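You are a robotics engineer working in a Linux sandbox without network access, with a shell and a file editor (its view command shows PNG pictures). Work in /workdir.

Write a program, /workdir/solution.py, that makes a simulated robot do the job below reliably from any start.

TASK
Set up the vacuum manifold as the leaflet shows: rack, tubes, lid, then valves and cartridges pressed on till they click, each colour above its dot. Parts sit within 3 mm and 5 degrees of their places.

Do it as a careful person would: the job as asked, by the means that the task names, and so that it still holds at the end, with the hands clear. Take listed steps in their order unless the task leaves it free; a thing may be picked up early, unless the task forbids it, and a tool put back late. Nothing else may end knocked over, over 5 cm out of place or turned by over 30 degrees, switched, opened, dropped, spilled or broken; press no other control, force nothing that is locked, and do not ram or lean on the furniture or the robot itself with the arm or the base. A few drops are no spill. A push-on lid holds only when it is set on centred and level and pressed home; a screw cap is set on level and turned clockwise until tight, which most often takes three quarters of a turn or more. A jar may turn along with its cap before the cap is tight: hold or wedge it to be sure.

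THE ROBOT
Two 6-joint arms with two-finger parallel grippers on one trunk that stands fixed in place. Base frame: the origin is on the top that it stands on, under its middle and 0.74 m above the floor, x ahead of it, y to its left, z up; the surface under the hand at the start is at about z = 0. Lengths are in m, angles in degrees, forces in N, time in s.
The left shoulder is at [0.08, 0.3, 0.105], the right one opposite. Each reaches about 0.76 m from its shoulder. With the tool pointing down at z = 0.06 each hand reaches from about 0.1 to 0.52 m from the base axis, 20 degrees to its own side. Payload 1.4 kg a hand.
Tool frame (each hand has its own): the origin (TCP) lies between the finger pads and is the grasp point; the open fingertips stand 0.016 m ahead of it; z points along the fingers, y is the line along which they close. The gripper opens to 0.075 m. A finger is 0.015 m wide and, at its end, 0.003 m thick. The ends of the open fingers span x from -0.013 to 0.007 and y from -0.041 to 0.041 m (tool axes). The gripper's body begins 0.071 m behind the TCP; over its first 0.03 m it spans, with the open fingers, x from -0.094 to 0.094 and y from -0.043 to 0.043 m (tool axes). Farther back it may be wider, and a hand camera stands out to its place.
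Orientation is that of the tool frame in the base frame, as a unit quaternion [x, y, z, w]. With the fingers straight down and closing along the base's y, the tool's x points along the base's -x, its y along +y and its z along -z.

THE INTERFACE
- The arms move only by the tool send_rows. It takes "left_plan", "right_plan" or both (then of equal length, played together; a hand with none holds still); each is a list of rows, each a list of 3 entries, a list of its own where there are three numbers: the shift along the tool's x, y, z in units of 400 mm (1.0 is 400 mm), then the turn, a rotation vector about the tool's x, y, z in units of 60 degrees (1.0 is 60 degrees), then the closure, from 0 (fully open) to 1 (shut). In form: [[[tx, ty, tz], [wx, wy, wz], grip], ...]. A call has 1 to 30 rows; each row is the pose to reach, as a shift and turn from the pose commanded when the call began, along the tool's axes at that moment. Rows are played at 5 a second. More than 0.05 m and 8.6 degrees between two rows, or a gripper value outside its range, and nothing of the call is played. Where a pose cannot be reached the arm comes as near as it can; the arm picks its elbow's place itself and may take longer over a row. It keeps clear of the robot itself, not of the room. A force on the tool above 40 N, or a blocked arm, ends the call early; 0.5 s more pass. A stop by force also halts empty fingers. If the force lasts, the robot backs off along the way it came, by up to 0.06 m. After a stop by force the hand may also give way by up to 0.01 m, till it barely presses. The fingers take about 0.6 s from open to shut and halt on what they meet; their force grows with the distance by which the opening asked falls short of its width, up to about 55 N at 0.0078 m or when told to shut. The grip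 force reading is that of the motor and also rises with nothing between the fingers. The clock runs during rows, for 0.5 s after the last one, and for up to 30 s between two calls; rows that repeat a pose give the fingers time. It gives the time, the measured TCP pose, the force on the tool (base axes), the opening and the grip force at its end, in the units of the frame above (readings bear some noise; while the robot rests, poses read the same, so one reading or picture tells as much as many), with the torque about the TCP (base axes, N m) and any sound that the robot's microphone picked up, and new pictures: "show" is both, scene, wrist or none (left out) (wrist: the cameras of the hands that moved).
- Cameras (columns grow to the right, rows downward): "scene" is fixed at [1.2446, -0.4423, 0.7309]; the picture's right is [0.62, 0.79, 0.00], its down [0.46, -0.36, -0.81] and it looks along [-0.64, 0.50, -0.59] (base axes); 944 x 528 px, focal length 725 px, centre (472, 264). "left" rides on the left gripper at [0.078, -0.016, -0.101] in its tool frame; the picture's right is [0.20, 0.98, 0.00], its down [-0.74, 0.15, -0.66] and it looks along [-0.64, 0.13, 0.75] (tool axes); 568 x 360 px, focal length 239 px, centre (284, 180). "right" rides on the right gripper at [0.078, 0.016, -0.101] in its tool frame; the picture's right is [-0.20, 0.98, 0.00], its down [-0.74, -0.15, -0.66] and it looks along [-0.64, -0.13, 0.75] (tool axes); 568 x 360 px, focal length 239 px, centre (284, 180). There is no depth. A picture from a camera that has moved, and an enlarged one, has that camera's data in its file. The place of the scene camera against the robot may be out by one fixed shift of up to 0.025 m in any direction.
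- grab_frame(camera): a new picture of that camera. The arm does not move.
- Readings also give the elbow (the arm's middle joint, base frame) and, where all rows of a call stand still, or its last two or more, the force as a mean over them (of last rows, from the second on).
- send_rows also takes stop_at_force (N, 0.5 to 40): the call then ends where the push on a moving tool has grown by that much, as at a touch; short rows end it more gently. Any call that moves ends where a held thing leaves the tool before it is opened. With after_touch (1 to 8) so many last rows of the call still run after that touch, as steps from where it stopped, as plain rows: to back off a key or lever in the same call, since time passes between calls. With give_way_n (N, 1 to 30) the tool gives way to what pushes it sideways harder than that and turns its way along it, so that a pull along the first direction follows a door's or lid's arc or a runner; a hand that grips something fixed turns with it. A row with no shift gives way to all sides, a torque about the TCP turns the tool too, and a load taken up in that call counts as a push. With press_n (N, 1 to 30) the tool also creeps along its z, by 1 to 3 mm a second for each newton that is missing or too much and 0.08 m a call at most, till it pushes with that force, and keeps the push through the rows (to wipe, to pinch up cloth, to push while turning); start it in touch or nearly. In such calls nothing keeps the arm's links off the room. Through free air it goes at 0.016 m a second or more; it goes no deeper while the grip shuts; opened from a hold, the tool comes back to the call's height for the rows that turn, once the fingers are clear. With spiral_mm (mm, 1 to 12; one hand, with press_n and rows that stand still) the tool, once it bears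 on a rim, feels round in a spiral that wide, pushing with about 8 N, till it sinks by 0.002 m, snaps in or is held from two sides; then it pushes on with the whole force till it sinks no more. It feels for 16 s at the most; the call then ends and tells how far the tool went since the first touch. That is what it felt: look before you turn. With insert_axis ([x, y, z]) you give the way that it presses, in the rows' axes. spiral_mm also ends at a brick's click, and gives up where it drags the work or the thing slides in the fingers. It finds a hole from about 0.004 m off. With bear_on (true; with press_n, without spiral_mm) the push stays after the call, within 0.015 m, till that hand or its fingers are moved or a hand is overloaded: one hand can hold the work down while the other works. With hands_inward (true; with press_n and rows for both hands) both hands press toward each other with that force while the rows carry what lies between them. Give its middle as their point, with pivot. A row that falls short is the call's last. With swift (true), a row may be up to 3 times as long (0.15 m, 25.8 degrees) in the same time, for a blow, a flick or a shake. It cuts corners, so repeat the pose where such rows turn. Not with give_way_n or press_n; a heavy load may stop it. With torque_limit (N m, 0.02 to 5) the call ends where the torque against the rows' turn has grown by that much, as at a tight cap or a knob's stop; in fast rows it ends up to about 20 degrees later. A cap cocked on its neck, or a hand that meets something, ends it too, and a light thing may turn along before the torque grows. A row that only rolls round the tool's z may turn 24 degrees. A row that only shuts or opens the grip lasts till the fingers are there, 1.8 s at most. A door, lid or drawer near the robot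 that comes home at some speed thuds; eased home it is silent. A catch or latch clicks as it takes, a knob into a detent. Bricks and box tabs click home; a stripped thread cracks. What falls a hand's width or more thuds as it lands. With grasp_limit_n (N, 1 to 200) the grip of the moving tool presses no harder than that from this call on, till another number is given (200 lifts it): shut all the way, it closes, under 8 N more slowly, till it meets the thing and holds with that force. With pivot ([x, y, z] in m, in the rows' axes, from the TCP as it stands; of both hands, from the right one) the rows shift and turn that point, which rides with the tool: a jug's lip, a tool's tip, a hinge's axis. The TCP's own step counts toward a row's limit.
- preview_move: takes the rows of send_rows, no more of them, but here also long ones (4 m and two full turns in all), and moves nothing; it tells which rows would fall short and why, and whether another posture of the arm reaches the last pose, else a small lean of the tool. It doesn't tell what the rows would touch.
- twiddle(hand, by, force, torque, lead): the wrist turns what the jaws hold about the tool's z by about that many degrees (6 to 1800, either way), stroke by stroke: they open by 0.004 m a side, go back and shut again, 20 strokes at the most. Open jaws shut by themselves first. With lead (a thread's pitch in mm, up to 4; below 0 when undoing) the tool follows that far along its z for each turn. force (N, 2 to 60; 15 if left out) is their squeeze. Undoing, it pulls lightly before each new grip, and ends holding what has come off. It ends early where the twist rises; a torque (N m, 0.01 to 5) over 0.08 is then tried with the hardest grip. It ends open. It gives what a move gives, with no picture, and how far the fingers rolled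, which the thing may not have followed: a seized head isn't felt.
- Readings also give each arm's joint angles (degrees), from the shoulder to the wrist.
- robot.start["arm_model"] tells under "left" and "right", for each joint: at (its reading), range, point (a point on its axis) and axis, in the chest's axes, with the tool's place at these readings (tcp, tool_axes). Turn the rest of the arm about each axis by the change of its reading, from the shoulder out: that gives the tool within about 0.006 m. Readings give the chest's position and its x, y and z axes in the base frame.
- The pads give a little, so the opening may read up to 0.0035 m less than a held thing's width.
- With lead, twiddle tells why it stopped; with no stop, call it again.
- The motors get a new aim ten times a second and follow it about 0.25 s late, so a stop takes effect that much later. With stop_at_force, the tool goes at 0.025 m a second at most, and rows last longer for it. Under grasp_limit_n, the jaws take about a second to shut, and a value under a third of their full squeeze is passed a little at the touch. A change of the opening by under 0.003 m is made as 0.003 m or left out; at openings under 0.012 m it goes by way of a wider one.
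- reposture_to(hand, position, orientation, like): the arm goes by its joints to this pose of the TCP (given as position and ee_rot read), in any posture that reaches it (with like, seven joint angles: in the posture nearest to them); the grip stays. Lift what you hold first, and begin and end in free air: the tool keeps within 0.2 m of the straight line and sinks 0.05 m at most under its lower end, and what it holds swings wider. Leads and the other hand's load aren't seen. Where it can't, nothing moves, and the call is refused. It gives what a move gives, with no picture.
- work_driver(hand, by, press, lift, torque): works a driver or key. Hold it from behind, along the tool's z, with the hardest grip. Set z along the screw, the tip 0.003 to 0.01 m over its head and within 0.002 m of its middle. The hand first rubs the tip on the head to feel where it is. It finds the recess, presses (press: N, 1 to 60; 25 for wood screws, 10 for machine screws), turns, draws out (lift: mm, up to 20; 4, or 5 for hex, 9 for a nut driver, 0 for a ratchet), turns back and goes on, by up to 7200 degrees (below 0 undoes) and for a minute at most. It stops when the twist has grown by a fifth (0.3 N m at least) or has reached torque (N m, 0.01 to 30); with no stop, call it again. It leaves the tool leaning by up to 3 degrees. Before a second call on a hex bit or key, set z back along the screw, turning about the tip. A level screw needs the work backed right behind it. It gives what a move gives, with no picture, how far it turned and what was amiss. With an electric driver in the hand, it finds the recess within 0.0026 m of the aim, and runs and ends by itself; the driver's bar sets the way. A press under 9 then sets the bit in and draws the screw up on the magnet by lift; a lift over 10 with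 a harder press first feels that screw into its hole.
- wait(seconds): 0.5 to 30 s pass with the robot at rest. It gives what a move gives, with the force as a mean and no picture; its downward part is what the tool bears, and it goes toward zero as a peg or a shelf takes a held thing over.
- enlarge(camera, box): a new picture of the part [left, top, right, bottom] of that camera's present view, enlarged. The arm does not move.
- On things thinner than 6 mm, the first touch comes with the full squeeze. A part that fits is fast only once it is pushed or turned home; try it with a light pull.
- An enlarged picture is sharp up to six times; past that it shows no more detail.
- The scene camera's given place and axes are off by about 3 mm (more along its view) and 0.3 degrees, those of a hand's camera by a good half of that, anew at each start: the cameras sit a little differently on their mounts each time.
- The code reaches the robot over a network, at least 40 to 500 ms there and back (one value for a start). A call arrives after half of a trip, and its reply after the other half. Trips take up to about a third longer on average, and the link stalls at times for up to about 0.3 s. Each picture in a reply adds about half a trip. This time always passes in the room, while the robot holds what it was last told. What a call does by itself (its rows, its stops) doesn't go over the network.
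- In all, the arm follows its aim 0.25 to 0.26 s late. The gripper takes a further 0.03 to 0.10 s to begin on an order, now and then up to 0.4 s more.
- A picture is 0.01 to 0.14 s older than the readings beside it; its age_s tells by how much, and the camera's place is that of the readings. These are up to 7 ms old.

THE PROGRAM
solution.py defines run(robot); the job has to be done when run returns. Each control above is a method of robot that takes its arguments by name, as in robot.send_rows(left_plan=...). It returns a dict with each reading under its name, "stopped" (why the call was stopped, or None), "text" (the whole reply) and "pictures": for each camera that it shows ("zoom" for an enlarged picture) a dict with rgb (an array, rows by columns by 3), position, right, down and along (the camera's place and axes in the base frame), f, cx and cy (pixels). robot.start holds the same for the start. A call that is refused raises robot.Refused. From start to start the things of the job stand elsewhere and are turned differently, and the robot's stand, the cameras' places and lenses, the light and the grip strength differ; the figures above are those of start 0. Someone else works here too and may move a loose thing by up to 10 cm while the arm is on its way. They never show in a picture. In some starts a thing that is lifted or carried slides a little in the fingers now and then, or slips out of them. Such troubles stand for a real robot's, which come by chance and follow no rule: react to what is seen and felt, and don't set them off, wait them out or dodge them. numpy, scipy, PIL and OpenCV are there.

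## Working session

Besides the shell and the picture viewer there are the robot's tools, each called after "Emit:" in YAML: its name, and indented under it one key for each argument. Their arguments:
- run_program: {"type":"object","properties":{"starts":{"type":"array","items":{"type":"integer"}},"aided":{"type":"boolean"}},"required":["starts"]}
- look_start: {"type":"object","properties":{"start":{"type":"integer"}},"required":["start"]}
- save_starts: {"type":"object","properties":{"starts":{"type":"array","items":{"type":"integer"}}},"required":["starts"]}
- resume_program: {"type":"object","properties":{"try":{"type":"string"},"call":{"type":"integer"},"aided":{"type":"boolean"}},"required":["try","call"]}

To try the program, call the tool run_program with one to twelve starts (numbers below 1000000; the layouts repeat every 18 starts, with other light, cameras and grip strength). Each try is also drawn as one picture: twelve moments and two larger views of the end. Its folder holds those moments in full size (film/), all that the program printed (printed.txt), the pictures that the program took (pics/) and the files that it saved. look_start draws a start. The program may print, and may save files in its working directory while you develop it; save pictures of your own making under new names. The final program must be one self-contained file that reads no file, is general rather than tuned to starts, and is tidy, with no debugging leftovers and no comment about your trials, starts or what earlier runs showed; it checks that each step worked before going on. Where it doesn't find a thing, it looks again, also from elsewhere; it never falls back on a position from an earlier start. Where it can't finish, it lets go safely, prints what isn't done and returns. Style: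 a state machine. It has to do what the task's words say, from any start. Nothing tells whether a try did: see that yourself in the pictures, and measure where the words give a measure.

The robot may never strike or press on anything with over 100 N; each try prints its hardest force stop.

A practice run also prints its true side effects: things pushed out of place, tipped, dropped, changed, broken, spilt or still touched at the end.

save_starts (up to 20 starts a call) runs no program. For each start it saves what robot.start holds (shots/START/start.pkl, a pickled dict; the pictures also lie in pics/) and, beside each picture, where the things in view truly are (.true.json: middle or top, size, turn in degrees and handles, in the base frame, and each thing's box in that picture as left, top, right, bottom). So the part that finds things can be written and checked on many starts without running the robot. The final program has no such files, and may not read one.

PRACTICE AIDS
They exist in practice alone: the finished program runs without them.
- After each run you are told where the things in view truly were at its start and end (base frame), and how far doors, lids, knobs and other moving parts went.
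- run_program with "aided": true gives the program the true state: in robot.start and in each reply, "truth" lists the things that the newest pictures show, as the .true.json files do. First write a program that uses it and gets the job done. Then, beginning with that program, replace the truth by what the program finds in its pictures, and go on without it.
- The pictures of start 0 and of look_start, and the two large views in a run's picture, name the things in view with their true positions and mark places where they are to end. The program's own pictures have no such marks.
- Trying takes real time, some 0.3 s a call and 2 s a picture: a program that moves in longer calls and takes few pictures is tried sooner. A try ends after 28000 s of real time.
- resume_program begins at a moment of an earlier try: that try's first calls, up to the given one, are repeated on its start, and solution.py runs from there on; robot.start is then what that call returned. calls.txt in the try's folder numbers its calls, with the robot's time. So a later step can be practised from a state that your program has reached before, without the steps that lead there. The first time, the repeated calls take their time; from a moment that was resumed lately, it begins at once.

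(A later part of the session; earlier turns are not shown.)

```bash
cd /workdir && ls && wc -l src/*.py dev/*.py && cat build.py && cat src/10_geometry.py src/20_shapes.py
```

```text
build.py
dev
pics
runs
shots
solution.py
src
start0
tmp
   198 src/10_geometry.py
   240 src/20_shapes.py
   305 src/30_vision.py
   283 src/40_world.py
   339 src/50_find.py
   329 src/60_plan.py
   176 src/70_arms.py
    80 src/75_eyes.py
   360 src/80_task.py
     9 dev/exp.py
    39 dev/kin.py
    14 dev/plot.py
    55 dev/rb.py
    23 dev/rec.py
  2310 dev/sol.py
    82 dev/util.py
    80 dev/wrap.py
  4922 total
import glob,sys
src=''.join(open(f).read() for f in sorted(glob.glob('/workdir/src/*.py')))
open('/workdir/dev/sol.py','w').write(src)
"""Sets up a vacuum manifold: rack, tubes, lid, valves and cartridges.

The program keeps a solid model of the bench.  Every picture is matched against that model, and
one Kalman filter turns the matches into the places of the things, the errors of the cameras and
the errors of the arms.  Grasps and paths are searched in the same model.  A state machine takes
the parts in the leaflet's order and checks each one before it goes on.
Units are metres, radians and newtons; poses are 4 x 4 matrices.
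"""
import collections
import functools
import itertools
import re

import cv2
import numpy as np
from scipy import ndimage
from scipy.sparse.csgraph import dijkstra
from scipy.spatial import ConvexHull, cKDTree
from scipy.spatial.transform import Rotation

MM = 0.001
DEG = np.pi / 180
UP = np.array([0.0, 0.0, 1.0])


# ---------------------------------------------------------------------------------------------
# Poses
# ---------------------------------------------------------------------------------------------

def turn(axis, angle):
    """Rotation(s) about a coordinate axis, as poses."""
    angle = np.asarray(angle, float)
    pose = np.zeros(angle.shape + (4, 4))
    i, j = (axis + 1) % 3, (axis + 2) % 3
    pose[..., axis, axis] = pose[..., 3, 3] = 1
    pose[..., i, i] = pose[..., j, j] = np.cos(angle)
    pose[..., j, i] = np.sin(angle)
    pose[..., i, j] = -pose[..., j, i]
    return pose


def shift(x=0.0, y=0.0, z=0.0):
    """Translation(s), as poses."""
    x, y, z = np.broadcast_arrays(x, y, z)
    pose = np.zeros(x.shape + (4, 4)) + np.eye(4)
    pose[..., 0, 3], pose[..., 1, 3], pose[..., 2, 3] = x, y, z
    return pose


def inverse(pose):
    out = np.zeros(pose.shape)
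    out[..., :3, :3] = np.swapaxes(pose[..., :3, :3], -1, -2)
    out[..., :3, 3:] = -out[..., :3, :3] @ pose[..., :3, 3:]
    out[..., 3, 3] = 1
    return out


def carry(pose, points):
    """Points (n x 3, or one) of a frame, expressed in its parent."""
    points = np.asarray(points)
    if points.ndim == 1:
        return pose[..., :3, :3] @ points + pose[..., :3, 3]
    return points @ np.swapaxes(pose[..., :3, :3], -1, -2) + pose[..., None, :3, 3]


def nudge(twist):
    """Pose(s) from a shift and a rotation vector."""
    twist = np.asarray(twist, float)
    pose = shift(twist[..., 0], twist[..., 1], twist[..., 2])
    pose[..., :3, :3] = Rotation.from_rotvec(twist[..., 3:]).as_matrix()
    return pose


def twist_of(pose):
    return np.concatenate([pose[..., :3, 3], Rotation.from_matrix(pose[..., :3, :3]).as_rotvec()], -1)


def adjoint(pose):
    """Maps twists of a frame to twists of its parent."""
    out = np.zeros((6, 6))
    out[:3, :3] = out[3:, 3:] = pose[:3, :3]
    out[:3, 3:] = np.cross(pose[:3, 3], pose[:3, :3].T).T
    return out


def norm(vectors):
    return np.sqrt(np.einsum("...i,...i->...", vectors, vectors))


def unit(vectors):
    return vectors / np.maximum(norm(vectors), 1e-12)[..., None]


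def is_near(first, second, distance, angle):
    off = twist_of(inverse(first) @ second)
    return norm(off[:3]) < distance and norm(off[3:]) < angle


def yaw_of(pose):
    return np.arctan2(pose[..., 1, 0], pose[..., 0, 0])


def lean_of(pose):
    return np.arccos(np.clip(pose[..., 2, 2], -1, 1))


def flat(x, y, z, yaw):
    return shift(x, y, z) @ turn(2, yaw)


def ring(axis, count):
    """Unit vectors spread evenly around an axis."""
    angle = (np.arange(count) * 2 * np.pi / count)[:, None]
    first = unit(np.cross(axis, (1.0, 0.1, 0.2)))
    return np.cos(angle) * first + np.sin(angle) * np.cross(axis, first)


def grid(*axes):
    """All combinations of the values, one array an axis."""
    return [a.ravel() for a in np.meshgrid(*axes, indexing="ij")]


# ---------------------------------------------------------------------------------------------
# Arm kinematics (joint angles are counted alike for both arms)
# ---------------------------------------------------------------------------------------------

SIDES = {"left": 1, "right": -1}
SHOULDER = {hand: np.array([0.06, 0.3 * side, 0.105]) for hand, side in SIDES.items()}
JOINT_AXES = (2, 1, 1, 1, 0, 2)
LINKS = np.array([[0.02, 0, 0], [0, 0, 0.264], [-0.06, 0, 0.245], [0, 0, 0.074], [0, 0, 0],
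                  [0.044, 0, 0.1664]])
JOINT_LOW = np.array([-148, -88, 2, -88, -88, -118]) * DEG
JOINT_HIGH = np.array([148, 118, 175, 88, 88, 118]) * DEG
STRETCHED = np.arctan2(-LINKS[2, 0], LINKS[2, 2])
LINK_MASSES = (0.0, 1.47, 0.98, 0.47, 0.40, 0.55)
LINK_CENTRES = np.array([[0, 0, 0], [0, 0, 0.13], [-0.054, 0, 0.122], [-0.05, 0, 0.058],
                         [0, 0, 0.004], [0, 0, 0.075]])


def other(hand):
    return "left" if hand == "right" else "right"


def mirrored(hand, degrees):
    """A posture that is given for the left arm in degrees, for either arm."""
    return np.asarray(degrees) * DEG * np.where([1, 0, 0, 0, 1, 1], SIDES[hand], 1)


def link_poses(hand, joints):
    """Poses of the six links and of the tool."""
    pose, poses = shift(*SHOULDER[hand]), []
    for k, axis in enumerate(JOINT_AXES):
        poses.append(pose @ turn(axis, joints[..., k]))
        pose = poses[-1] @ shift(*LINKS[k])
    return poses + [pose]


def tool_pose(hand, joints):
    return link_poses(hand, joints)[-1]


def solve_joints(hand, pose):
    """Joint angles for tool pose(s); NaN beyond the arm's length.  Ranges are not checked."""
    wrist = carry(pose, -LINKS[5]) - SHOULDER[hand]
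    swing = np.arctan2(wrist[..., 1], wrist[..., 0])
    in_plane = turn(2, -swing) @ pose
    side = -np.arcsin(np.clip(in_plane[..., 1, 2], -1, 1))
    pitch = np.arctan2(in_plane[..., 0, 2], in_plane[..., 2, 2]) % (2 * np.pi)
    out = np.hypot(wrist[..., 0], wrist[..., 1]) - LINKS[0, 0] - LINKS[3, 2] * np.sin(pitch)
    high = wrist[..., 2] - LINKS[3, 2] * np.cos(pitch)
    upper, fore = norm(LINKS[1]), norm(LINKS[2])
    cosine = (out ** 2 + high ** 2 - upper ** 2 - fore ** 2) / (2 * upper * fore)
    bend = np.arccos(np.where(np.abs(cosine) <= 1, cosine, np.nan))
    lift = np.arctan2(out, high) - np.arctan2(fore * np.sin(bend), upper + fore * np.cos(bend))
    elbow = bend + STRETCHED
    roll = yaw_of(turn(0, -side) @ turn(1, -pitch) @ in_plane)
    return np.stack([swing, lift, elbow, pitch - lift - elbow, side, roll], -1)


def joint_twists(hand, joints):
    """Twist of the tool about the base origin for each joint (6 x 6, a column a joint)."""
    poses = link_poses(hand, joints)
    axes = np.stack([poses[k][..., :3, axis] for k, axis in enumerate(JOINT_AXES)], -2)
    points = np.stack([pose[..., :3, 3] for pose in poses[:6]], -2)
    return np.swapaxes(np.concatenate([np.cross(points, axes), axes], -1), -1, -2)


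def force_torques(twists, point, force):
    """Torques that a force at a point puts on the joints."""
    wrench = np.concatenate(np.broadcast_arrays(force, np.cross(point, force)), -1)
    return np.einsum("...i,...ij->...j", wrench, twists)


def weight_torques(hand, joints):
    """Torques that the arm's own weight puts on the joints."""
    poses, twists = link_poses(hand, joints), joint_twists(hand, joints)
    return sum(force_torques(twists, carry(poses[k], centre), -9.81 * mass * UP) * (np.arange(6) <= k)
               for k, (mass, centre) in enumerate(zip(LINK_MASSES, LINK_CENTRES)))


# ---------------------------------------------------------------------------------------------
# Solid models (dimensions in mm)
# ---------------------------------------------------------------------------------------------

COLOURS = ("red", "yellow", "green", "blue")
PAINTS = {  # colour of a face that looks up, in a picture balanced on the bench; opacity
    "unknown": ((110, 95, 60), 1), "bench": ((165, 185, 100), 1), "dark": ((54, 54, 39), 1),
    "grey": ((135, 131, 90), 1), "white": ((222, 204, 132), 1), "red": ((170, 42, 20), 1),
    "yellow": ((210, 174, 14), 1), "green": ((44, 120, 38), 1), "blue": ((44, 72, 98), 1),
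    "hand": ((62, 56, 38), 1), "milky": ((188, 170, 100), 1), "paper": ((205, 188, 125), 1),
    "shade": ((80, 77, 50), 1), "glass": ((112, 125, 68), 0.45), "clear": ((215, 200, 130), 0.25)}
PAINT = {name: k for k, name in enumerate(PAINTS)}
PAINT_RGB = np.array([rgb for rgb, _ in PAINTS.values()], float)
PAINT_OPACITY = np.array([opacity for _, opacity in PAINTS.values()], float)


class Hull:
    """A convex solid.  Its lines (start, end, radius) are the edges that pictures are matched on."""

    def __init__(self, corners, paint, lines=(), hard=True):
        self.corners = corners = np.array(corners, float) * MM
        hull = ConvexHull(corners)
        self.triangles = corners[hull.simplices]
        self.planes = self.faces = np.unique(hull.equations.round(7), axis=0)
        self.centre = (corners.min(0) + corners.max(0)) / 2
        self.reach = norm(corners - self.centre).max()
        self.paint, self.hard = PAINT[paint], hard
        self.lines = [(np.array(a) * MM, np.array(b) * MM, radius * MM) for a, b, radius in lines]
        self.circles = []

    def hit(self, origin, rays):
        """Distance along each ray to the solid (inf for a miss) and the normal there."""
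        slope = rays @ self.faces[:, :3].T
        slope[np.abs(slope) < 1e-12] = 1e-12
        reach = -(self.faces[:, :3] @ origin + self.faces[:, 3]) / slope
        entries = np.where(slope < 0, reach, -np.inf)
        near, far = entries.max(1), np.where(slope > 0, reach, np.inf).min(1)
        return np.where((near < far) & (near > 0), near, np.inf), self.faces[entries.argmax(1), :3]

    def distance(self, points):
        return (points @ self.planes[:, :3].T + self.planes[:, 3]).max(-1)

    def skin(self, spacing):
        points = []
        for triangle in self.triangles:
            count = int(norm(triangle - np.roll(triangle, 1, 0)).max() / spacing) + 1
            u, v = np.triu_indices(count + 1)
            points += list(np.column_stack([u, v - u, count - v]) @ triangle / count)
        touching = (np.abs(points @ self.planes[:, :3].T + self.planes[:, 3]) < 0.01 * MM).sum(1)
        return np.array(points)[np.argsort(-touching, kind="stable")]


class Box(Hull):
    def __init__(self, x, y, z, paint, bevel=0.0, traced=True, hard=True):
        spans = [(-s, s) if np.isscalar(s) else s for s in (x, y, z)]
        core = np.array(list(itertools.product(*[(a + bevel, b - bevel) for a, b in spans])))
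        lines = [(core[i], core[i | bit], bevel) for i in range(8) for bit in (1, 2, 4) if not i & bit]
        super().__init__(list(itertools.product(*spans)), paint, lines if traced else (), hard)
        self.half = np.ptp(spans, axis=1) * MM / 2
        if bevel:
            normals = unit(np.array([n for n in itertools.product((-1.0, 0.0, 1.0), repeat=3) if n.count(0) == 1]))
            offsets = ((core @ normals.T).max(0) + bevel) * MM
            self.faces = np.vstack([self.planes, np.column_stack([normals, -offsets])])

    def distance(self, points):
        beyond = np.abs(points - self.centre) - self.half
        return norm(np.maximum(beyond, 0)) + np.minimum(beyond.max(-1), 0)


class Rod:
    """A cylinder between two points."""

    def __init__(self, start, end, radius, paint, traced=True, hard=True):
        start, end = np.array(start, float) * MM, np.array(end, float) * MM
        self.centre, self.axis = (start + end) / 2, unit(end - start)
        self.half, self.radius = norm(end - start) / 2, radius * MM
        self.reach = np.hypot(self.half, self.radius)
        self.paint, self.hard = PAINT[paint], hard
        thick = self.half > 0.3 * MM
        self.lines = [(start, end, self.radius)] if traced and thick else []
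        self.circles = [(point, self.axis, self.radius) for point in (end, start)[:1 + thick] if traced]

    def hit(self, origin, rays):
        origin = origin - self.centre
        height, climb = origin @ self.axis, rays @ self.axis
        climb[np.abs(climb) < 1e-12] = 1e-12
        start, drift = origin - height * self.axis, rays - climb[:, None] * self.axis
        a, b = (drift ** 2).sum(1) + 1e-15, drift @ start
        square = b ** 2 - a * (start @ start - self.radius ** 2)
        root = np.sqrt(np.maximum(square, 0))
        cap, wall = (-np.sign(climb) * self.half - height) / climb, (-b - root) / a
        near = np.maximum(cap, wall)
        far = np.minimum((np.sign(climb) * self.half - height) / climb, (root - b) / a)
        normal = np.where((cap > wall)[:, None], -np.sign(climb)[:, None] * self.axis,
                          (start + wall[:, None] * drift) / self.radius)
        return np.where((square > 0) & (near < far) & (near > 0), near, np.inf), normal

    def distance(self, points):
        points = points - self.centre
        height = points @ self.axis
        radial = np.sqrt(np.maximum((points ** 2).sum(-1) - height ** 2, 0)) - self.radius
        axial = np.abs(height) - self.half
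        return np.hypot(np.maximum(radial, 0), np.maximum(axial, 0)) + np.minimum(np.maximum(radial, axial), 0)

    def skin(self, spacing):
        heights = np.linspace(-self.half, self.half, int(2 * self.half / spacing) + 2)
        around = self.radius * ring(self.axis, max(int(2 * np.pi * self.radius / spacing), 4))
        return np.vstack([self.centre + height * self.axis + around for height in np.roll(heights, 1)])


def skin_points(solids, spacing):
    """Points on the hard solids' surfaces, about so far apart; corners and edges come first."""
    points = np.vstack([solid.skin(spacing) for solid in solids if solid.hard])
    kept = np.ones(len(points), bool)
    for first, second in sorted(cKDTree(points).query_pairs(0.65 * spacing)):
        kept[second] &= not kept[first]
    return points[kept]


def post(x, y, low, high, radius, paint, **options):
    return Rod((x, y, low), (x, y, high), radius, paint, **options)


def disc(x, y, z, radius, paint, traced=True):
    return post(x, y, z, z + 0.05, radius, paint, traced=traced, hard=False)


PORT_X = {colour: (k - 1.5) * 44 * MM for k, colour in enumerate(COLOURS)}
SLOT_X = (np.arange(4) - 1.5) * 52 * MM
SLOT_Y = {"valve": -62 * MM, "cartridge": 0.0, "tube": 62 * MM}
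RAIL_TOP = {"valve": 20 * MM, "cartridge": 36 * MM, "tube": 46 * MM}
BOARD_TOP = 8 * MM
TANK_FLOOR, TANK_RIM = 12 * MM, 124 * MM
RACK_FLOOR, RACK_DECK = 4 * MM, 60 * MM
LID_SEAT, LID_TOP = 25.5 * MM, 53 * MM
TIP = 8 * MM
LENGTH = {"tube": 100 * MM, "valve": 29 * MM, "cartridge": 74 * MM}


def stand_shape(_):
    solids = [Box(110, 95, (0, 8), "dark", 2)]
    for kind, hole in (("valve", 3.5), ("cartridge", 8.5), ("tube", 8.9)):
        y, top = SLOT_Y[kind] / MM, RAIL_TOP[kind] / MM
        solids.append(Box(100, (y - 15, y + 15), (8, top - 0.05), "shade"))
        solids.append(Box(100, (y - 15, y + 15), (top - 0.05, top), "grey", traced=False, hard=False))
        solids += [disc(x / MM, y, top, hole, "dark", traced=kind != "tube") for x in SLOT_X]
    return solids


def board_shape(_):
    return [Box(115, 115, (0, 8), "dark", 2)]


def leaflet_shape(_):
    sheet = [(x, y + back, z) for x in (-208, 208) for y, z in ((0, 0), (155, 260)) for back in (0, 4)]
    prop = [(x, y, z) for x in (-208, 208) for y, z in ((10, 0), (180, 0), (180, 3), (12, 3))]
    return [Hull(sheet, "paper"), Hull(prop, "unknown")]


def tank_shape(_):
    solids = [Box(108, 52, (0, 12), "dark", 2.5),
              Box(96, (-46.3, -46), (17, 41), "white", traced=False, hard=False),
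              Box(96, (-46, -45.8), (17, 41), "unknown", traced=False, hard=False),
              Rod((126, -8, 85), (126, 8, 85), 20, "hand"),
              Rod((126, -8.05, 85), (126, -8, 85), 17.5, "white", traced=False, hard=False),
              Rod((102, 0, 52), (154, 0, 52), 7, "unknown", traced=False)]
    for side in (-1, 1):
        solids.append(Box(102, sorted((38 * side, 46 * side)), (12, 124), "glass", traced=False))
        solids.append(Box(sorted((94 * side, 102 * side)), 38, (12, 124), "glass", traced=False))
    return solids + [Rod((x / MM, -46.1, 29), (x / MM, -46.4, 29), 9, colour, traced=False, hard=False)
                     for colour, x in PORT_X.items()]


def rack_shape(_):
    solids = [Box(92.5, 36.5, (0, 4), "white", 1.5), Box(91, 18, (15, 20), "white"),
              Box(91, 18, (55, 60), "white"), Box(8, 6, (60, 98), "white", 2)]
    solids += [post(x, y, 4, 55, 3, "white") for x in (-84, 84) for y in (-12, 12)]
    return solids + [disc(x / MM, 0, z, 10.5, "unknown", traced=False) for x in PORT_X.values() for z in (20, 60)]


def lid_shape(_):
    solids = [Box(104, 48, (28, 36), "white", 2), Box(86, 14, (36, 53), "white"),
              Box(102, 46, (25.5, 28), "dark", traced=False)]
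    solids += [post(x, y, 0, 28, 3.5, "unknown", traced=False) for x in (-89.5, 89.5) for y in (-33, 33)]
    for colour, x in PORT_X.items():
        solids += [disc(x / MM, 0, 53, 12, colour), disc(x / MM, 0, 53.05, 5, "white")]
    return solids


def tube_shape(colour):
    return [post(0, 0, 74.5, 100, 8, colour), post(0, 0, 0, 74.5, 8, "clear", traced=False)]


def valve_shape(colour):
    return [post(0, 0, 8, 29, 8, colour), post(0, 0, 0, 8, 2.2, "white", traced=False)]


def cartridge_shape(colour):
    return [post(0, 0, 51.5, 72.5, 7.8, colour), post(0, 0, 72.5, 74, 10.7, colour),
            post(0, 0, 30, 51.5, 7.7, "milky"), post(0, 0, 12, 30, 7.7, "white"),
            post(0, 0, 0, 12, 2.2, "white", traced=False)]


SHAPES = {"stand": stand_shape, "leaflet": leaflet_shape, "board": board_shape, "tank": tank_shape,
          "rack": rack_shape, "lid": lid_shape, "tube": tube_shape, "valve": valve_shape,
          "cartridge": cartridge_shape}


def finger_shape(side):
    """A finger in the tool frame, with its pad in the plane y = 0."""
    def wedge(outline):
        return Hull([(x, side * y, z) for x, z, thick in outline for y in (0, thick)], "hand")
    return [wedge([(3.5, 18, 3), (-7, 18, 3), (6.5, -10, 9), (-33, -10, 9)]),
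            wedge([(6.5, -10, 9), (-33, -10, 9), (6.5, -48, 23), (-68, -48, 23)]),
            wedge([(6.5, -48, 23), (-68, -48, 23), (-92, -56, 23), (6.5, -72, 23), (-92, -72, 23)])]


def hand_shape(side):
    return [Box((-92, 5), 48, (-92, -64), "hand", traced=False),
            post(-44, 0, -200, -92, 31, "hand", traced=False),
            Rod((-20, 5 * side, -135), (86, 17 * side, -112), 7, "hand", traced=False)]


FINGER_SHAPES = {side: finger_shape(side) for side in (-1, 1)}
HAND_SHAPES = {hand: hand_shape(-side) for hand, side in SIDES.items()}
CAMERA_SHAPE = [Box(12, 12, (-24, -1), "hand", traced=False)]
LINK_SHAPES = [
    [post(0, 0, -105, 0, 45, "unknown", traced=False), Rod((20, -50, 0), (20, 50, 0), 42, "unknown", traced=False)],
    [post(0, 0, 0, 264, 42, "unknown", traced=False), Rod((0, -50, 264), (0, 50, 264), 42, "unknown", traced=False)],
    [Rod((-60, 0, 10), (-60, 0, 245), 38, "unknown", traced=False),
     Rod((0, 0, 0), (-60, 0, 40), 38, "unknown", traced=False),
     Rod((-60, -42, 245), (-60, 42, 245), 36, "unknown", traced=False)],
    [Rod((-100, 0, 74), (-30, 0, 74), 36, "unknown", traced=False),
     Rod((0, 0, 0), (-70, 0, 60), 38, "unknown", traced=False)]]
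FIXTURE_SHAPE = [post(0, 0, 0, 75, 52, "unknown", traced=False), post(0, 0, 75, 900, 25, "unknown", traced=False),
                 Box((22, 98), (198, 402), (0, 22), "unknown", traced=False),
                 Box((22, 98), (-402, -198), (0, 22), "unknown", traced=False),
                 Box((-100, 1150), (420, 440), (0, 52), "unknown", traced=False)]
```

```bash
cd /workdir && cat src/30_vision.py
```

```text
# ---------------------------------------------------------------------------------------------
# Pictures, and what the model predicts in them
# ---------------------------------------------------------------------------------------------

def tones(rgb):
    """Brightness and two hue coordinates that don't depend on it."""
    r, g, b = np.moveaxis(np.log(np.asarray(rgb, np.float32) + 14), -1, 0)
    return np.stack([(r + g) / 2, r - g, b - (r + g) / 2], -1)


CLASS_TONES = {  # middle and spread in the open, and the same behind glass
    "unknown": ((4.70, 0.27, -0.70), (0.70, 0.080, 0.15), (5.80, 0.00, 0.00), (0.20, 0.200, 0.30)),
    "bench": ((5.05, -0.12, -0.51), (0.38, 0.050, 0.11), (4.98, -0.15, -0.48), (0.25, 0.040, 0.07)),
    "dark": ((4.15, 0.00, -0.31), (0.36, 0.080, 0.13), (4.55, -0.03, -0.42), (0.22, 0.055, 0.07)),
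    "grey": ((4.92, 0.03, -0.35), (0.24, 0.040, 0.07), (4.95, -0.02, -0.38), (0.13, 0.030, 0.04)),
    "white": ((5.30, 0.08, -0.45), (0.32, 0.055, 0.10), (5.10, -0.01, -0.44), (0.26, 0.050, 0.07)),
    "red": ((4.45, 1.00, -0.95), (0.60, 0.300, 0.40), (4.75, 0.33, -0.62), (0.35, 0.140, 0.14)),
    "yellow": ((5.05, 0.18, -1.70), (0.55, 0.120, 0.42), (5.00, 0.06, -1.05), (0.35, 0.070, 0.22)),
    "green": ((4.35, -0.75, -0.50), (0.55, 0.210, 0.25), (4.65, -0.40, -0.45), (0.30, 0.095, 0.12)),
    "blue": ((4.10, -0.28, 0.40), (0.60, 0.200, 0.22), (4.55, -0.14, -0.02), (0.35, 0.100, 0.13))}
CLASS_OF = np.array([PAINT[{"hand": "dark", "shade": "dark", "milky": "white", "paper": "white"}.get(name, name)]
                     for name in PAINTS])
VEILED = len(CLASS_TONES)
COLOURED = np.isin(2 * list(CLASS_TONES), COLOURS)


def class_table(column):
    """For each colour, in steps of three, how likely it shows each class (0 to 255)."""
    tone = tones(np.stack(grid(*[np.arange(100) * 3 + 1.5] * 3), -1))
    odds = [np.exp(-0.5 * norm((tone - np.float32(row[column])) / np.float32(row[column + 1])) ** 2)
            for row in CLASS_TONES.values()]
    odds[0] += 0.005
    chance = np.stack(odds, -1) / sum(odds)[:, None]
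    chance[:, 0] = 0.5 * (1 - chance[:, COLOURED[:VEILED]].sum(1))
    return (255 * chance).astype(np.uint8).reshape(100, 100, 100, -1)


CLASS_TABLE = np.concatenate([class_table(0), class_table(2)], -1)


class Lens:
    """A pinhole camera at a pose."""

    def __init__(self, picture, pose=None):
        self.focal, self.middle = picture["f"], np.array([picture["cx"], picture["cy"]]) - 0.5
        self.size, self.pose = np.array(np.shape(picture["rgb"])[1::-1]), pose

    def pixels(self, points):
        """Pixels of points given in the camera's frame."""
        return self.focal * points[..., :2] / np.maximum(points[..., 2:], 1e-3) + self.middle

    def project(self, points):
        return self.pixels(carry(inverse(self.pose), points))

    def rays(self, pixels):
        flat_rays = (np.asarray(pixels, float) - self.middle) / self.focal
        return unit(np.concatenate([flat_rays, np.ones(flat_rays.shape[:-1] + (1,))], -1)) @ self.pose[:3, :3].T

    def inside(self, pixels, border=0):
        return np.all((pixels >= border) & (pixels <= self.size - 1 - border), -1)

    def scale(self, point):
        """Pixels a metre at a point."""
        return self.focal / max(carry(inverse(self.pose), point)[2], 0.03)


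def bench_colour(rgb):
    """The colour of the lit bench in a picture, or None if it shows too little of it."""
    pixels = np.asarray(rgb, np.float32)[::4, ::4].reshape(-1, 3)
    _, redness, blueness = tones(pixels).T
    lit = pixels[:, 1] > 0.45 * np.percentile(pixels[:, 1], 98)
    pixels = pixels[(redness < -0.03) & (redness > -0.3) & (blueness < -0.25) & lit]
    if len(pixels) < 0.08 * len(lit):
        return None
    return np.median(pixels[pixels[:, 1] >= np.percentile(pixels[:, 1], 35)], axis=0)


class View(Lens):
    """One picture, balanced so that the bench has its usual colour."""

    def __init__(self, camera, picture, balance):
        super().__init__(picture)
        self.rgb = cv2.GaussianBlur(np.asarray(picture["rgb"], np.float32), (0, 0), 0.7) * np.float32(balance)
        self.camera, self.maps = camera, {}

    def classes(self, blur=0):
        """How likely each pixel shows each class, blurred by so many pixels."""
        if blur not in self.maps:
            if blur:
                self.maps[blur] = cv2.blur(cv2.blur(self.classes(), (2 * blur + 1,) * 2), (blur | 1,) * 2)
            else:
                r, g, b = np.moveaxis(np.minimum(self.rgb / 3, 99).astype(np.uint8), -1, 0)
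                self.maps[blur] = CLASS_TABLE[r, g, b]
        return self.maps[blur]


class Hits:
    """What rays from one point meet among placed shapes, each given as (owner, pose, solids)."""

    def __init__(self, shapes, origin, rays):
        self.origin, self.rays, self.count = origin, rays, 0
        self.depth = np.where(rays[:, 2] < -1e-3, -origin[2] / np.minimum(rays[:, 2], -1e-3), 9.0)
        x, y, _ = self.points().T
        self.paint = np.where((x > 0) & (x < 1.0) & (y > -0.33) & (y < 0.42), PAINT["bench"], PAINT["unknown"])
        self.shape, self.upward = np.full(len(rays), -1), np.ones(len(rays))
        self.veils = {PAINT[name]: np.full(len(rays), np.inf) for name in ("clear", "glass")}
        for _, pose, solids in shapes:
            self.add(pose, solids)

    def add(self, pose, solids):
        start, local = carry(inverse(pose), self.origin), self.rays @ pose[:3, :3]
        for solid in solids:
            offset = solid.centre - start
            gap = offset @ offset - solid.reach ** 2
            near = np.flatnonzero(local @ offset > np.sqrt(gap)) if gap > 0 else np.arange(len(local))
            if not len(near):
                continue
            depth, normal = solid.hit(start, local[near])
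            if solid.paint in self.veils:
                np.minimum.at(self.veils[solid.paint], near, depth)
                continue
            closer = depth < self.depth[near]
            near = near[closer]
            self.depth[near], self.paint[near], self.shape[near] = depth[closer], solid.paint, self.count
            self.upward[near] = normal[closer] @ pose[2, :3]
        self.count += 1

    def points(self):
        return self.origin + self.depth[:, None] * self.rays

    def colours(self):
        rgb = PAINT_RGB[self.paint] * (0.75 + 0.25 * self.upward)[:, None]
        for paint, depth in self.veils.items():
            rgb += (depth < self.depth)[:, None] * PAINT_OPACITY[paint] * (PAINT_RGB[paint] - rgb)
        return rgb

    def classes(self):
        return (CLASS_OF[self.paint] + VEILED * (self.veils[PAINT["glass"]] < self.depth)) * (self.paint > 0)


def outline_samples(view, pose, solids, spacing):
    """Points and tangents on a shape's edges and silhouettes, about `spacing` pixels apart."""
    eye = carry(inverse(pose), view.pose[:3, 3])
    points, tangents = [np.zeros((0, 3))], [np.zeros((0, 3))]
    for solid in solids:
        step = max(spacing * norm(solid.centre - eye) / view.focal, 1.2 * MM, solid.reach / 25)
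        for start, end, radius in solid.lines:
            count = int(norm(end - start) / step)
            along = start + ((np.arange(count) + 0.5) / max(count, 1))[:, None] * (end - start)
            tangent = unit(end - start)
            to_eye = eye - start - ((eye - start) @ tangent) * tangent
            sine = min(radius / max(norm(to_eye), 1e-6), 1.0)
            across = np.sqrt(1 - sine ** 2) * np.cross(tangent, unit(to_eye))
            for side in (-1, 1) if radius else (0,):
                outward = radius * (side * across + sine * unit(to_eye))
                buried = (outward * ((start + end) / 2 - solid.centre) < -1e-9).any()
                points.append(along[:0 if buried else count] + outward)
                tangents.append(np.tile(tangent, (len(points[-1]), 1)))
        for centre, axis, radius in solid.circles:
            count = max(int(2 * np.pi * radius / step), 8)
            radial = ring(axis, count)
            points.append(centre + radius * radial)
            tangents.append(np.cross(axis, radial))
    groups = np.repeat(np.arange(len(points)), [len(p) for p in points])
    return np.vstack(points), np.vstack(tangents), groups


class Outline:
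    """The visible edges of some owners in a view, with the step of colour expected across each."""

    def __init__(self, view, shapes, owners, spacing=4):
        self.view = view
        eye, to_camera, columns = view.pose[:3, 3], inverse(view.pose), []
        for index, (owner, pose, solids) in enumerate(shapes):
            local, tangent, group = outline_samples(view, pose, solids if owner in owners else [], spacing)
            columns.append((local, carry(pose, local), tangent @ pose[:3, :3].T,
                            np.full(len(local), index), group + 1000 * index))
        local, points, tangent, shape, group = (np.concatenate(column) for column in zip(*columns))
        seen = carry(to_camera, points)
        pixel = view.pixels(seen)
        along = view.pixels(carry(to_camera, points + 0.1 * MM * tangent)) - pixel
        scale = view.focal / np.maximum(seen[:, 2], 1e-3)
        keep = np.flatnonzero((seen[:, 2] > 0.03) & view.inside(pixel, 4) & (norm(along) > 0.02 * MM * scale))
        normal = unit(along[keep, ::-1] * (1, -1))
        pixel, scale, depth = pixel[keep], scale[keep], norm(points[keep] - eye)
        aside = np.maximum(1.6, 1.4 * MM * scale)[:, None] * normal
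        hits = Hits(shapes, eye, view.rays(np.vstack([pixel + part * aside for part in (-1, 1, 0, -0.3, 0.3)])))
        rgb, paint, reach, met = (a.reshape((5, len(keep)) + a.shape[1:])
                                  for a in (hits.colours(), hits.paint, hits.depth, hits.shape))
        open_side = paint[:2] == PAINT["unknown"]
        hidden = reach[2] < depth - np.where(met[2] == shape[keep], 6 * MM, 2 * MM)
        hidden |= ((reach[:2] < depth - 12 * MM) & (met[:2] != shape[keep])).any(0)
        hidden |= (open_side & (reach[:2] < depth + 4 * MM)).any(0) | open_side.all(0)
        kind = CLASS_OF[paint]
        good = ~hidden & (kind[0] != kind[1]) & (kind[:2] == kind[3:]).all(0) & (norm(rgb[1] - rgb[0]) > 28)
        self.local, self.points, self.shape, self.group = (a[keep][good] for a in (local, points, shape, group))
        self.normal, self.scale = normal[good], scale[good]
        self.sides, self.open_side = rgb[:2, good], open_side[:, good]

    def match(self, pixel, reach):
        """Distance along each normal from `pixel` to the likeliest edge; NaN where there is none."""
        half = int(np.ceil(reach.max())) + 3
        offsets = np.arange(-half, half + 1, dtype=np.float32)
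        where = (pixel[:, None] + offsets[:, None] * self.normal[:, None]).astype(np.float32)
        profile = cv2.remap(self.view.rgb, where[..., 0], where[..., 1], cv2.INTER_LINEAR,
                            borderMode=cv2.BORDER_REPLICATE)
        before, after, offsets = profile[:, :-4], profile[:, 4:], offsets[2:-2]
        first = np.where(self.open_side[0, :, None, None], before, self.sides[0][:, None])
        second = np.where(self.open_side[1, :, None, None], after, self.sides[1][:, None])
        expected, change = second - first, profile[:, 3:-1] - profile[:, 1:-3]
        strength = np.maximum((change * unit(expected)).sum(-1), 0)
        hue_miss = sum(norm((tones(seen + 25) - tones(want + 25)) * (0.55, 1.2, 0.9)) ** 2
                       for seen, want in ((before, first + expected / 8), (after, second - expected / 8)))
        peak = (strength >= np.roll(strength, 1, 1)) & (strength > np.roll(strength, -1, 1))
        peak &= (strength > np.maximum(7, 0.1 * norm(expected))) & (strength > 0.5 * norm(change))
        peak &= (np.abs(offsets) <= reach[:, None]) & (hue_miss < 0.8)
        merit = peak * np.sqrt(strength) * np.exp(-2 * hue_miss - (offsets / reach[:, None]) ** 2)
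        best = np.clip(merit.argmax(1), 1, len(offsets) - 2)
        low, top, high = (strength[np.arange(len(best)), best + k] for k in (-1, 0, 1))
        fine = 0.5 * (high - low) / np.maximum(2 * top - low - high, 1e-6)
        return np.where(merit.max(1) > 0, offsets[best] + np.clip(fine, -1, 1), np.nan)


def sphere_points(count):
    height, angle = 1 - (2 * np.arange(count) + 1) / count, np.arange(count) * np.pi * (3 - np.sqrt(5))
    return np.column_stack([np.sqrt(1 - height ** 2) * np.cos(angle), np.sqrt(1 - height ** 2) * np.sin(angle), height])


class Aspects:
    """For each direction of view, points that a group of shapes shows, with their classes, and points
    just outside of it, with the negative of the class that has to end before them."""

    DIRECTIONS, COUNT, SIZE = sphere_points(300), 240, 80

    def __init__(self, shapes, centre, reach):
        self.shapes, self.centre, self.reach = shapes, centre, reach
        self.points = np.zeros((len(self.DIRECTIONS), self.COUNT, 3), np.float32)
        self.classes = np.zeros(self.points.shape[:2], np.int8)

    def take(self, eyes, count):
        nearest = ((eyes - self.centre) @ self.DIRECTIONS.T).argmax(1)
        for index in np.unique(nearest):
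            if not self.classes[index, 0]:
                self.draw(index)
        return self.points[nearest, :count], self.classes[nearest, :count]

    def draw(self, index):
        direction, border, aloft = self.DIRECTIONS[index], 3.5 * MM + 0.06 * self.reach, shift(z=5.0)
        steps = np.linspace(-1, 1, self.SIZE) * (self.reach + border)
        shapes = [(owner, aloft @ pose, solids) for owner, pose, solids in self.shapes]
        hits = Hits(shapes, carry(aloft, self.centre + 2 * direction),
                    unit(np.stack(grid(steps, steps), -1) @ ring(direction, 4)[:2] - 2 * direction))
        gap, nearest = ndimage.distance_transform_edt((hits.shape < 0).reshape(self.SIZE, -1), steps[1] - steps[0],
                                                      return_indices=True)
        gap, nearest = gap.ravel(), (nearest[0] * self.SIZE + nearest[1]).ravel()
        classes = hits.classes()[nearest] * np.select([gap == 0, np.abs(gap / border - 0.75) < 0.3], [1, -1])
        shown = np.flatnonzero(classes)
        if not len(shown):
            self.points[index], self.classes[index] = self.centre, PAINT["white"]
            return
        inner = np.maximum(classes[shown], 0)
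        weight = np.bincount(inner)[inner] ** -0.4
        weight[inner == 0] *= 0.5 * weight[inner > 0].sum() / weight[inner == 0].sum()
        marks = shown[np.searchsorted(np.cumsum(weight) / weight.sum(), np.arange(self.COUNT) * 0.618034 % 1)]
        hits.depth = hits.depth[nearest]
        self.points[index], self.classes[index] = hits.points()[marks] - aloft[:3, 3], classes[marks]


class Backdrop(Hits):
    """The model drawn coarsely into a view, to weigh what a thing would add to it."""

    def __init__(self, view, shapes):
        self.view, self.step = view, int(view.size[0] // 140)
        columns, rows = (np.arange(0, size, self.step) + (self.step - 1) / 2 for size in view.size)
        self.rows = len(rows)
        super().__init__(shapes, view.pose[:3, 3], view.rays(np.stack(grid(columns, rows), -1)))

    def cell(self, column, row):
        return column // self.step * self.rows + row // self.step

    def weigh(self, thing, poses, blur_mm=0.0, count=Aspects.COUNT):
        """For the points of a thing at each pose: what speaks for it there, what speaks against it,
        how much could speak for it at best, and whether it is a coloured one."""
        view = self.view
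        in_camera = (inverse(view.pose) @ poses).astype(np.float32)
        points, classes = thing.aspects.take(inverse(in_camera)[:, :3, 3], count)
        seen = carry(in_camera, points)
        pixel = np.rint(view.pixels(seen))
        inside = view.inside(pixel) & (seen[..., 2] > 0.02)
        column, row = np.moveaxis((pixel * inside[..., None]).astype(int), -1, 0)
        cell = self.cell(column, row)
        scale = view.focal / np.maximum(carry(in_camera, thing.centre)[:, 2], 0.05)
        blur = blur_mm * MM * np.median(scale)
        chances = view.classes(int(2 ** min(np.round(np.log2(blur)), 5)) if blur > 0.7 else 0)
        depth = norm(seen)
        weight = (inside & (depth < self.depth[cell] + 6 * MM + 0.1 * (classes < 0) * thing.reach)) * 1.5 / count
        weight *= np.minimum(thing.reach * scale / 16, 1)[:, None]
        behind, kind = self.classes()[cell], np.abs(classes)
        kind = np.where(self.veils[PAINT["glass"]][cell] < depth, kind % VEILED + VEILED, kind)
        behind = np.where(kind > VEILED, behind % VEILED + VEILED * (behind > 0), behind)
        own = chances[row, column, kind] / 255
        against = np.where(classes > 0, chances[row, column, behind] / 255, own * (behind != kind) * ((behind > 0) | COLOURED[kind]))
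        return weight * own * (classes > 0), weight * against, weight * (classes > 0), COLOURED[kind]
```

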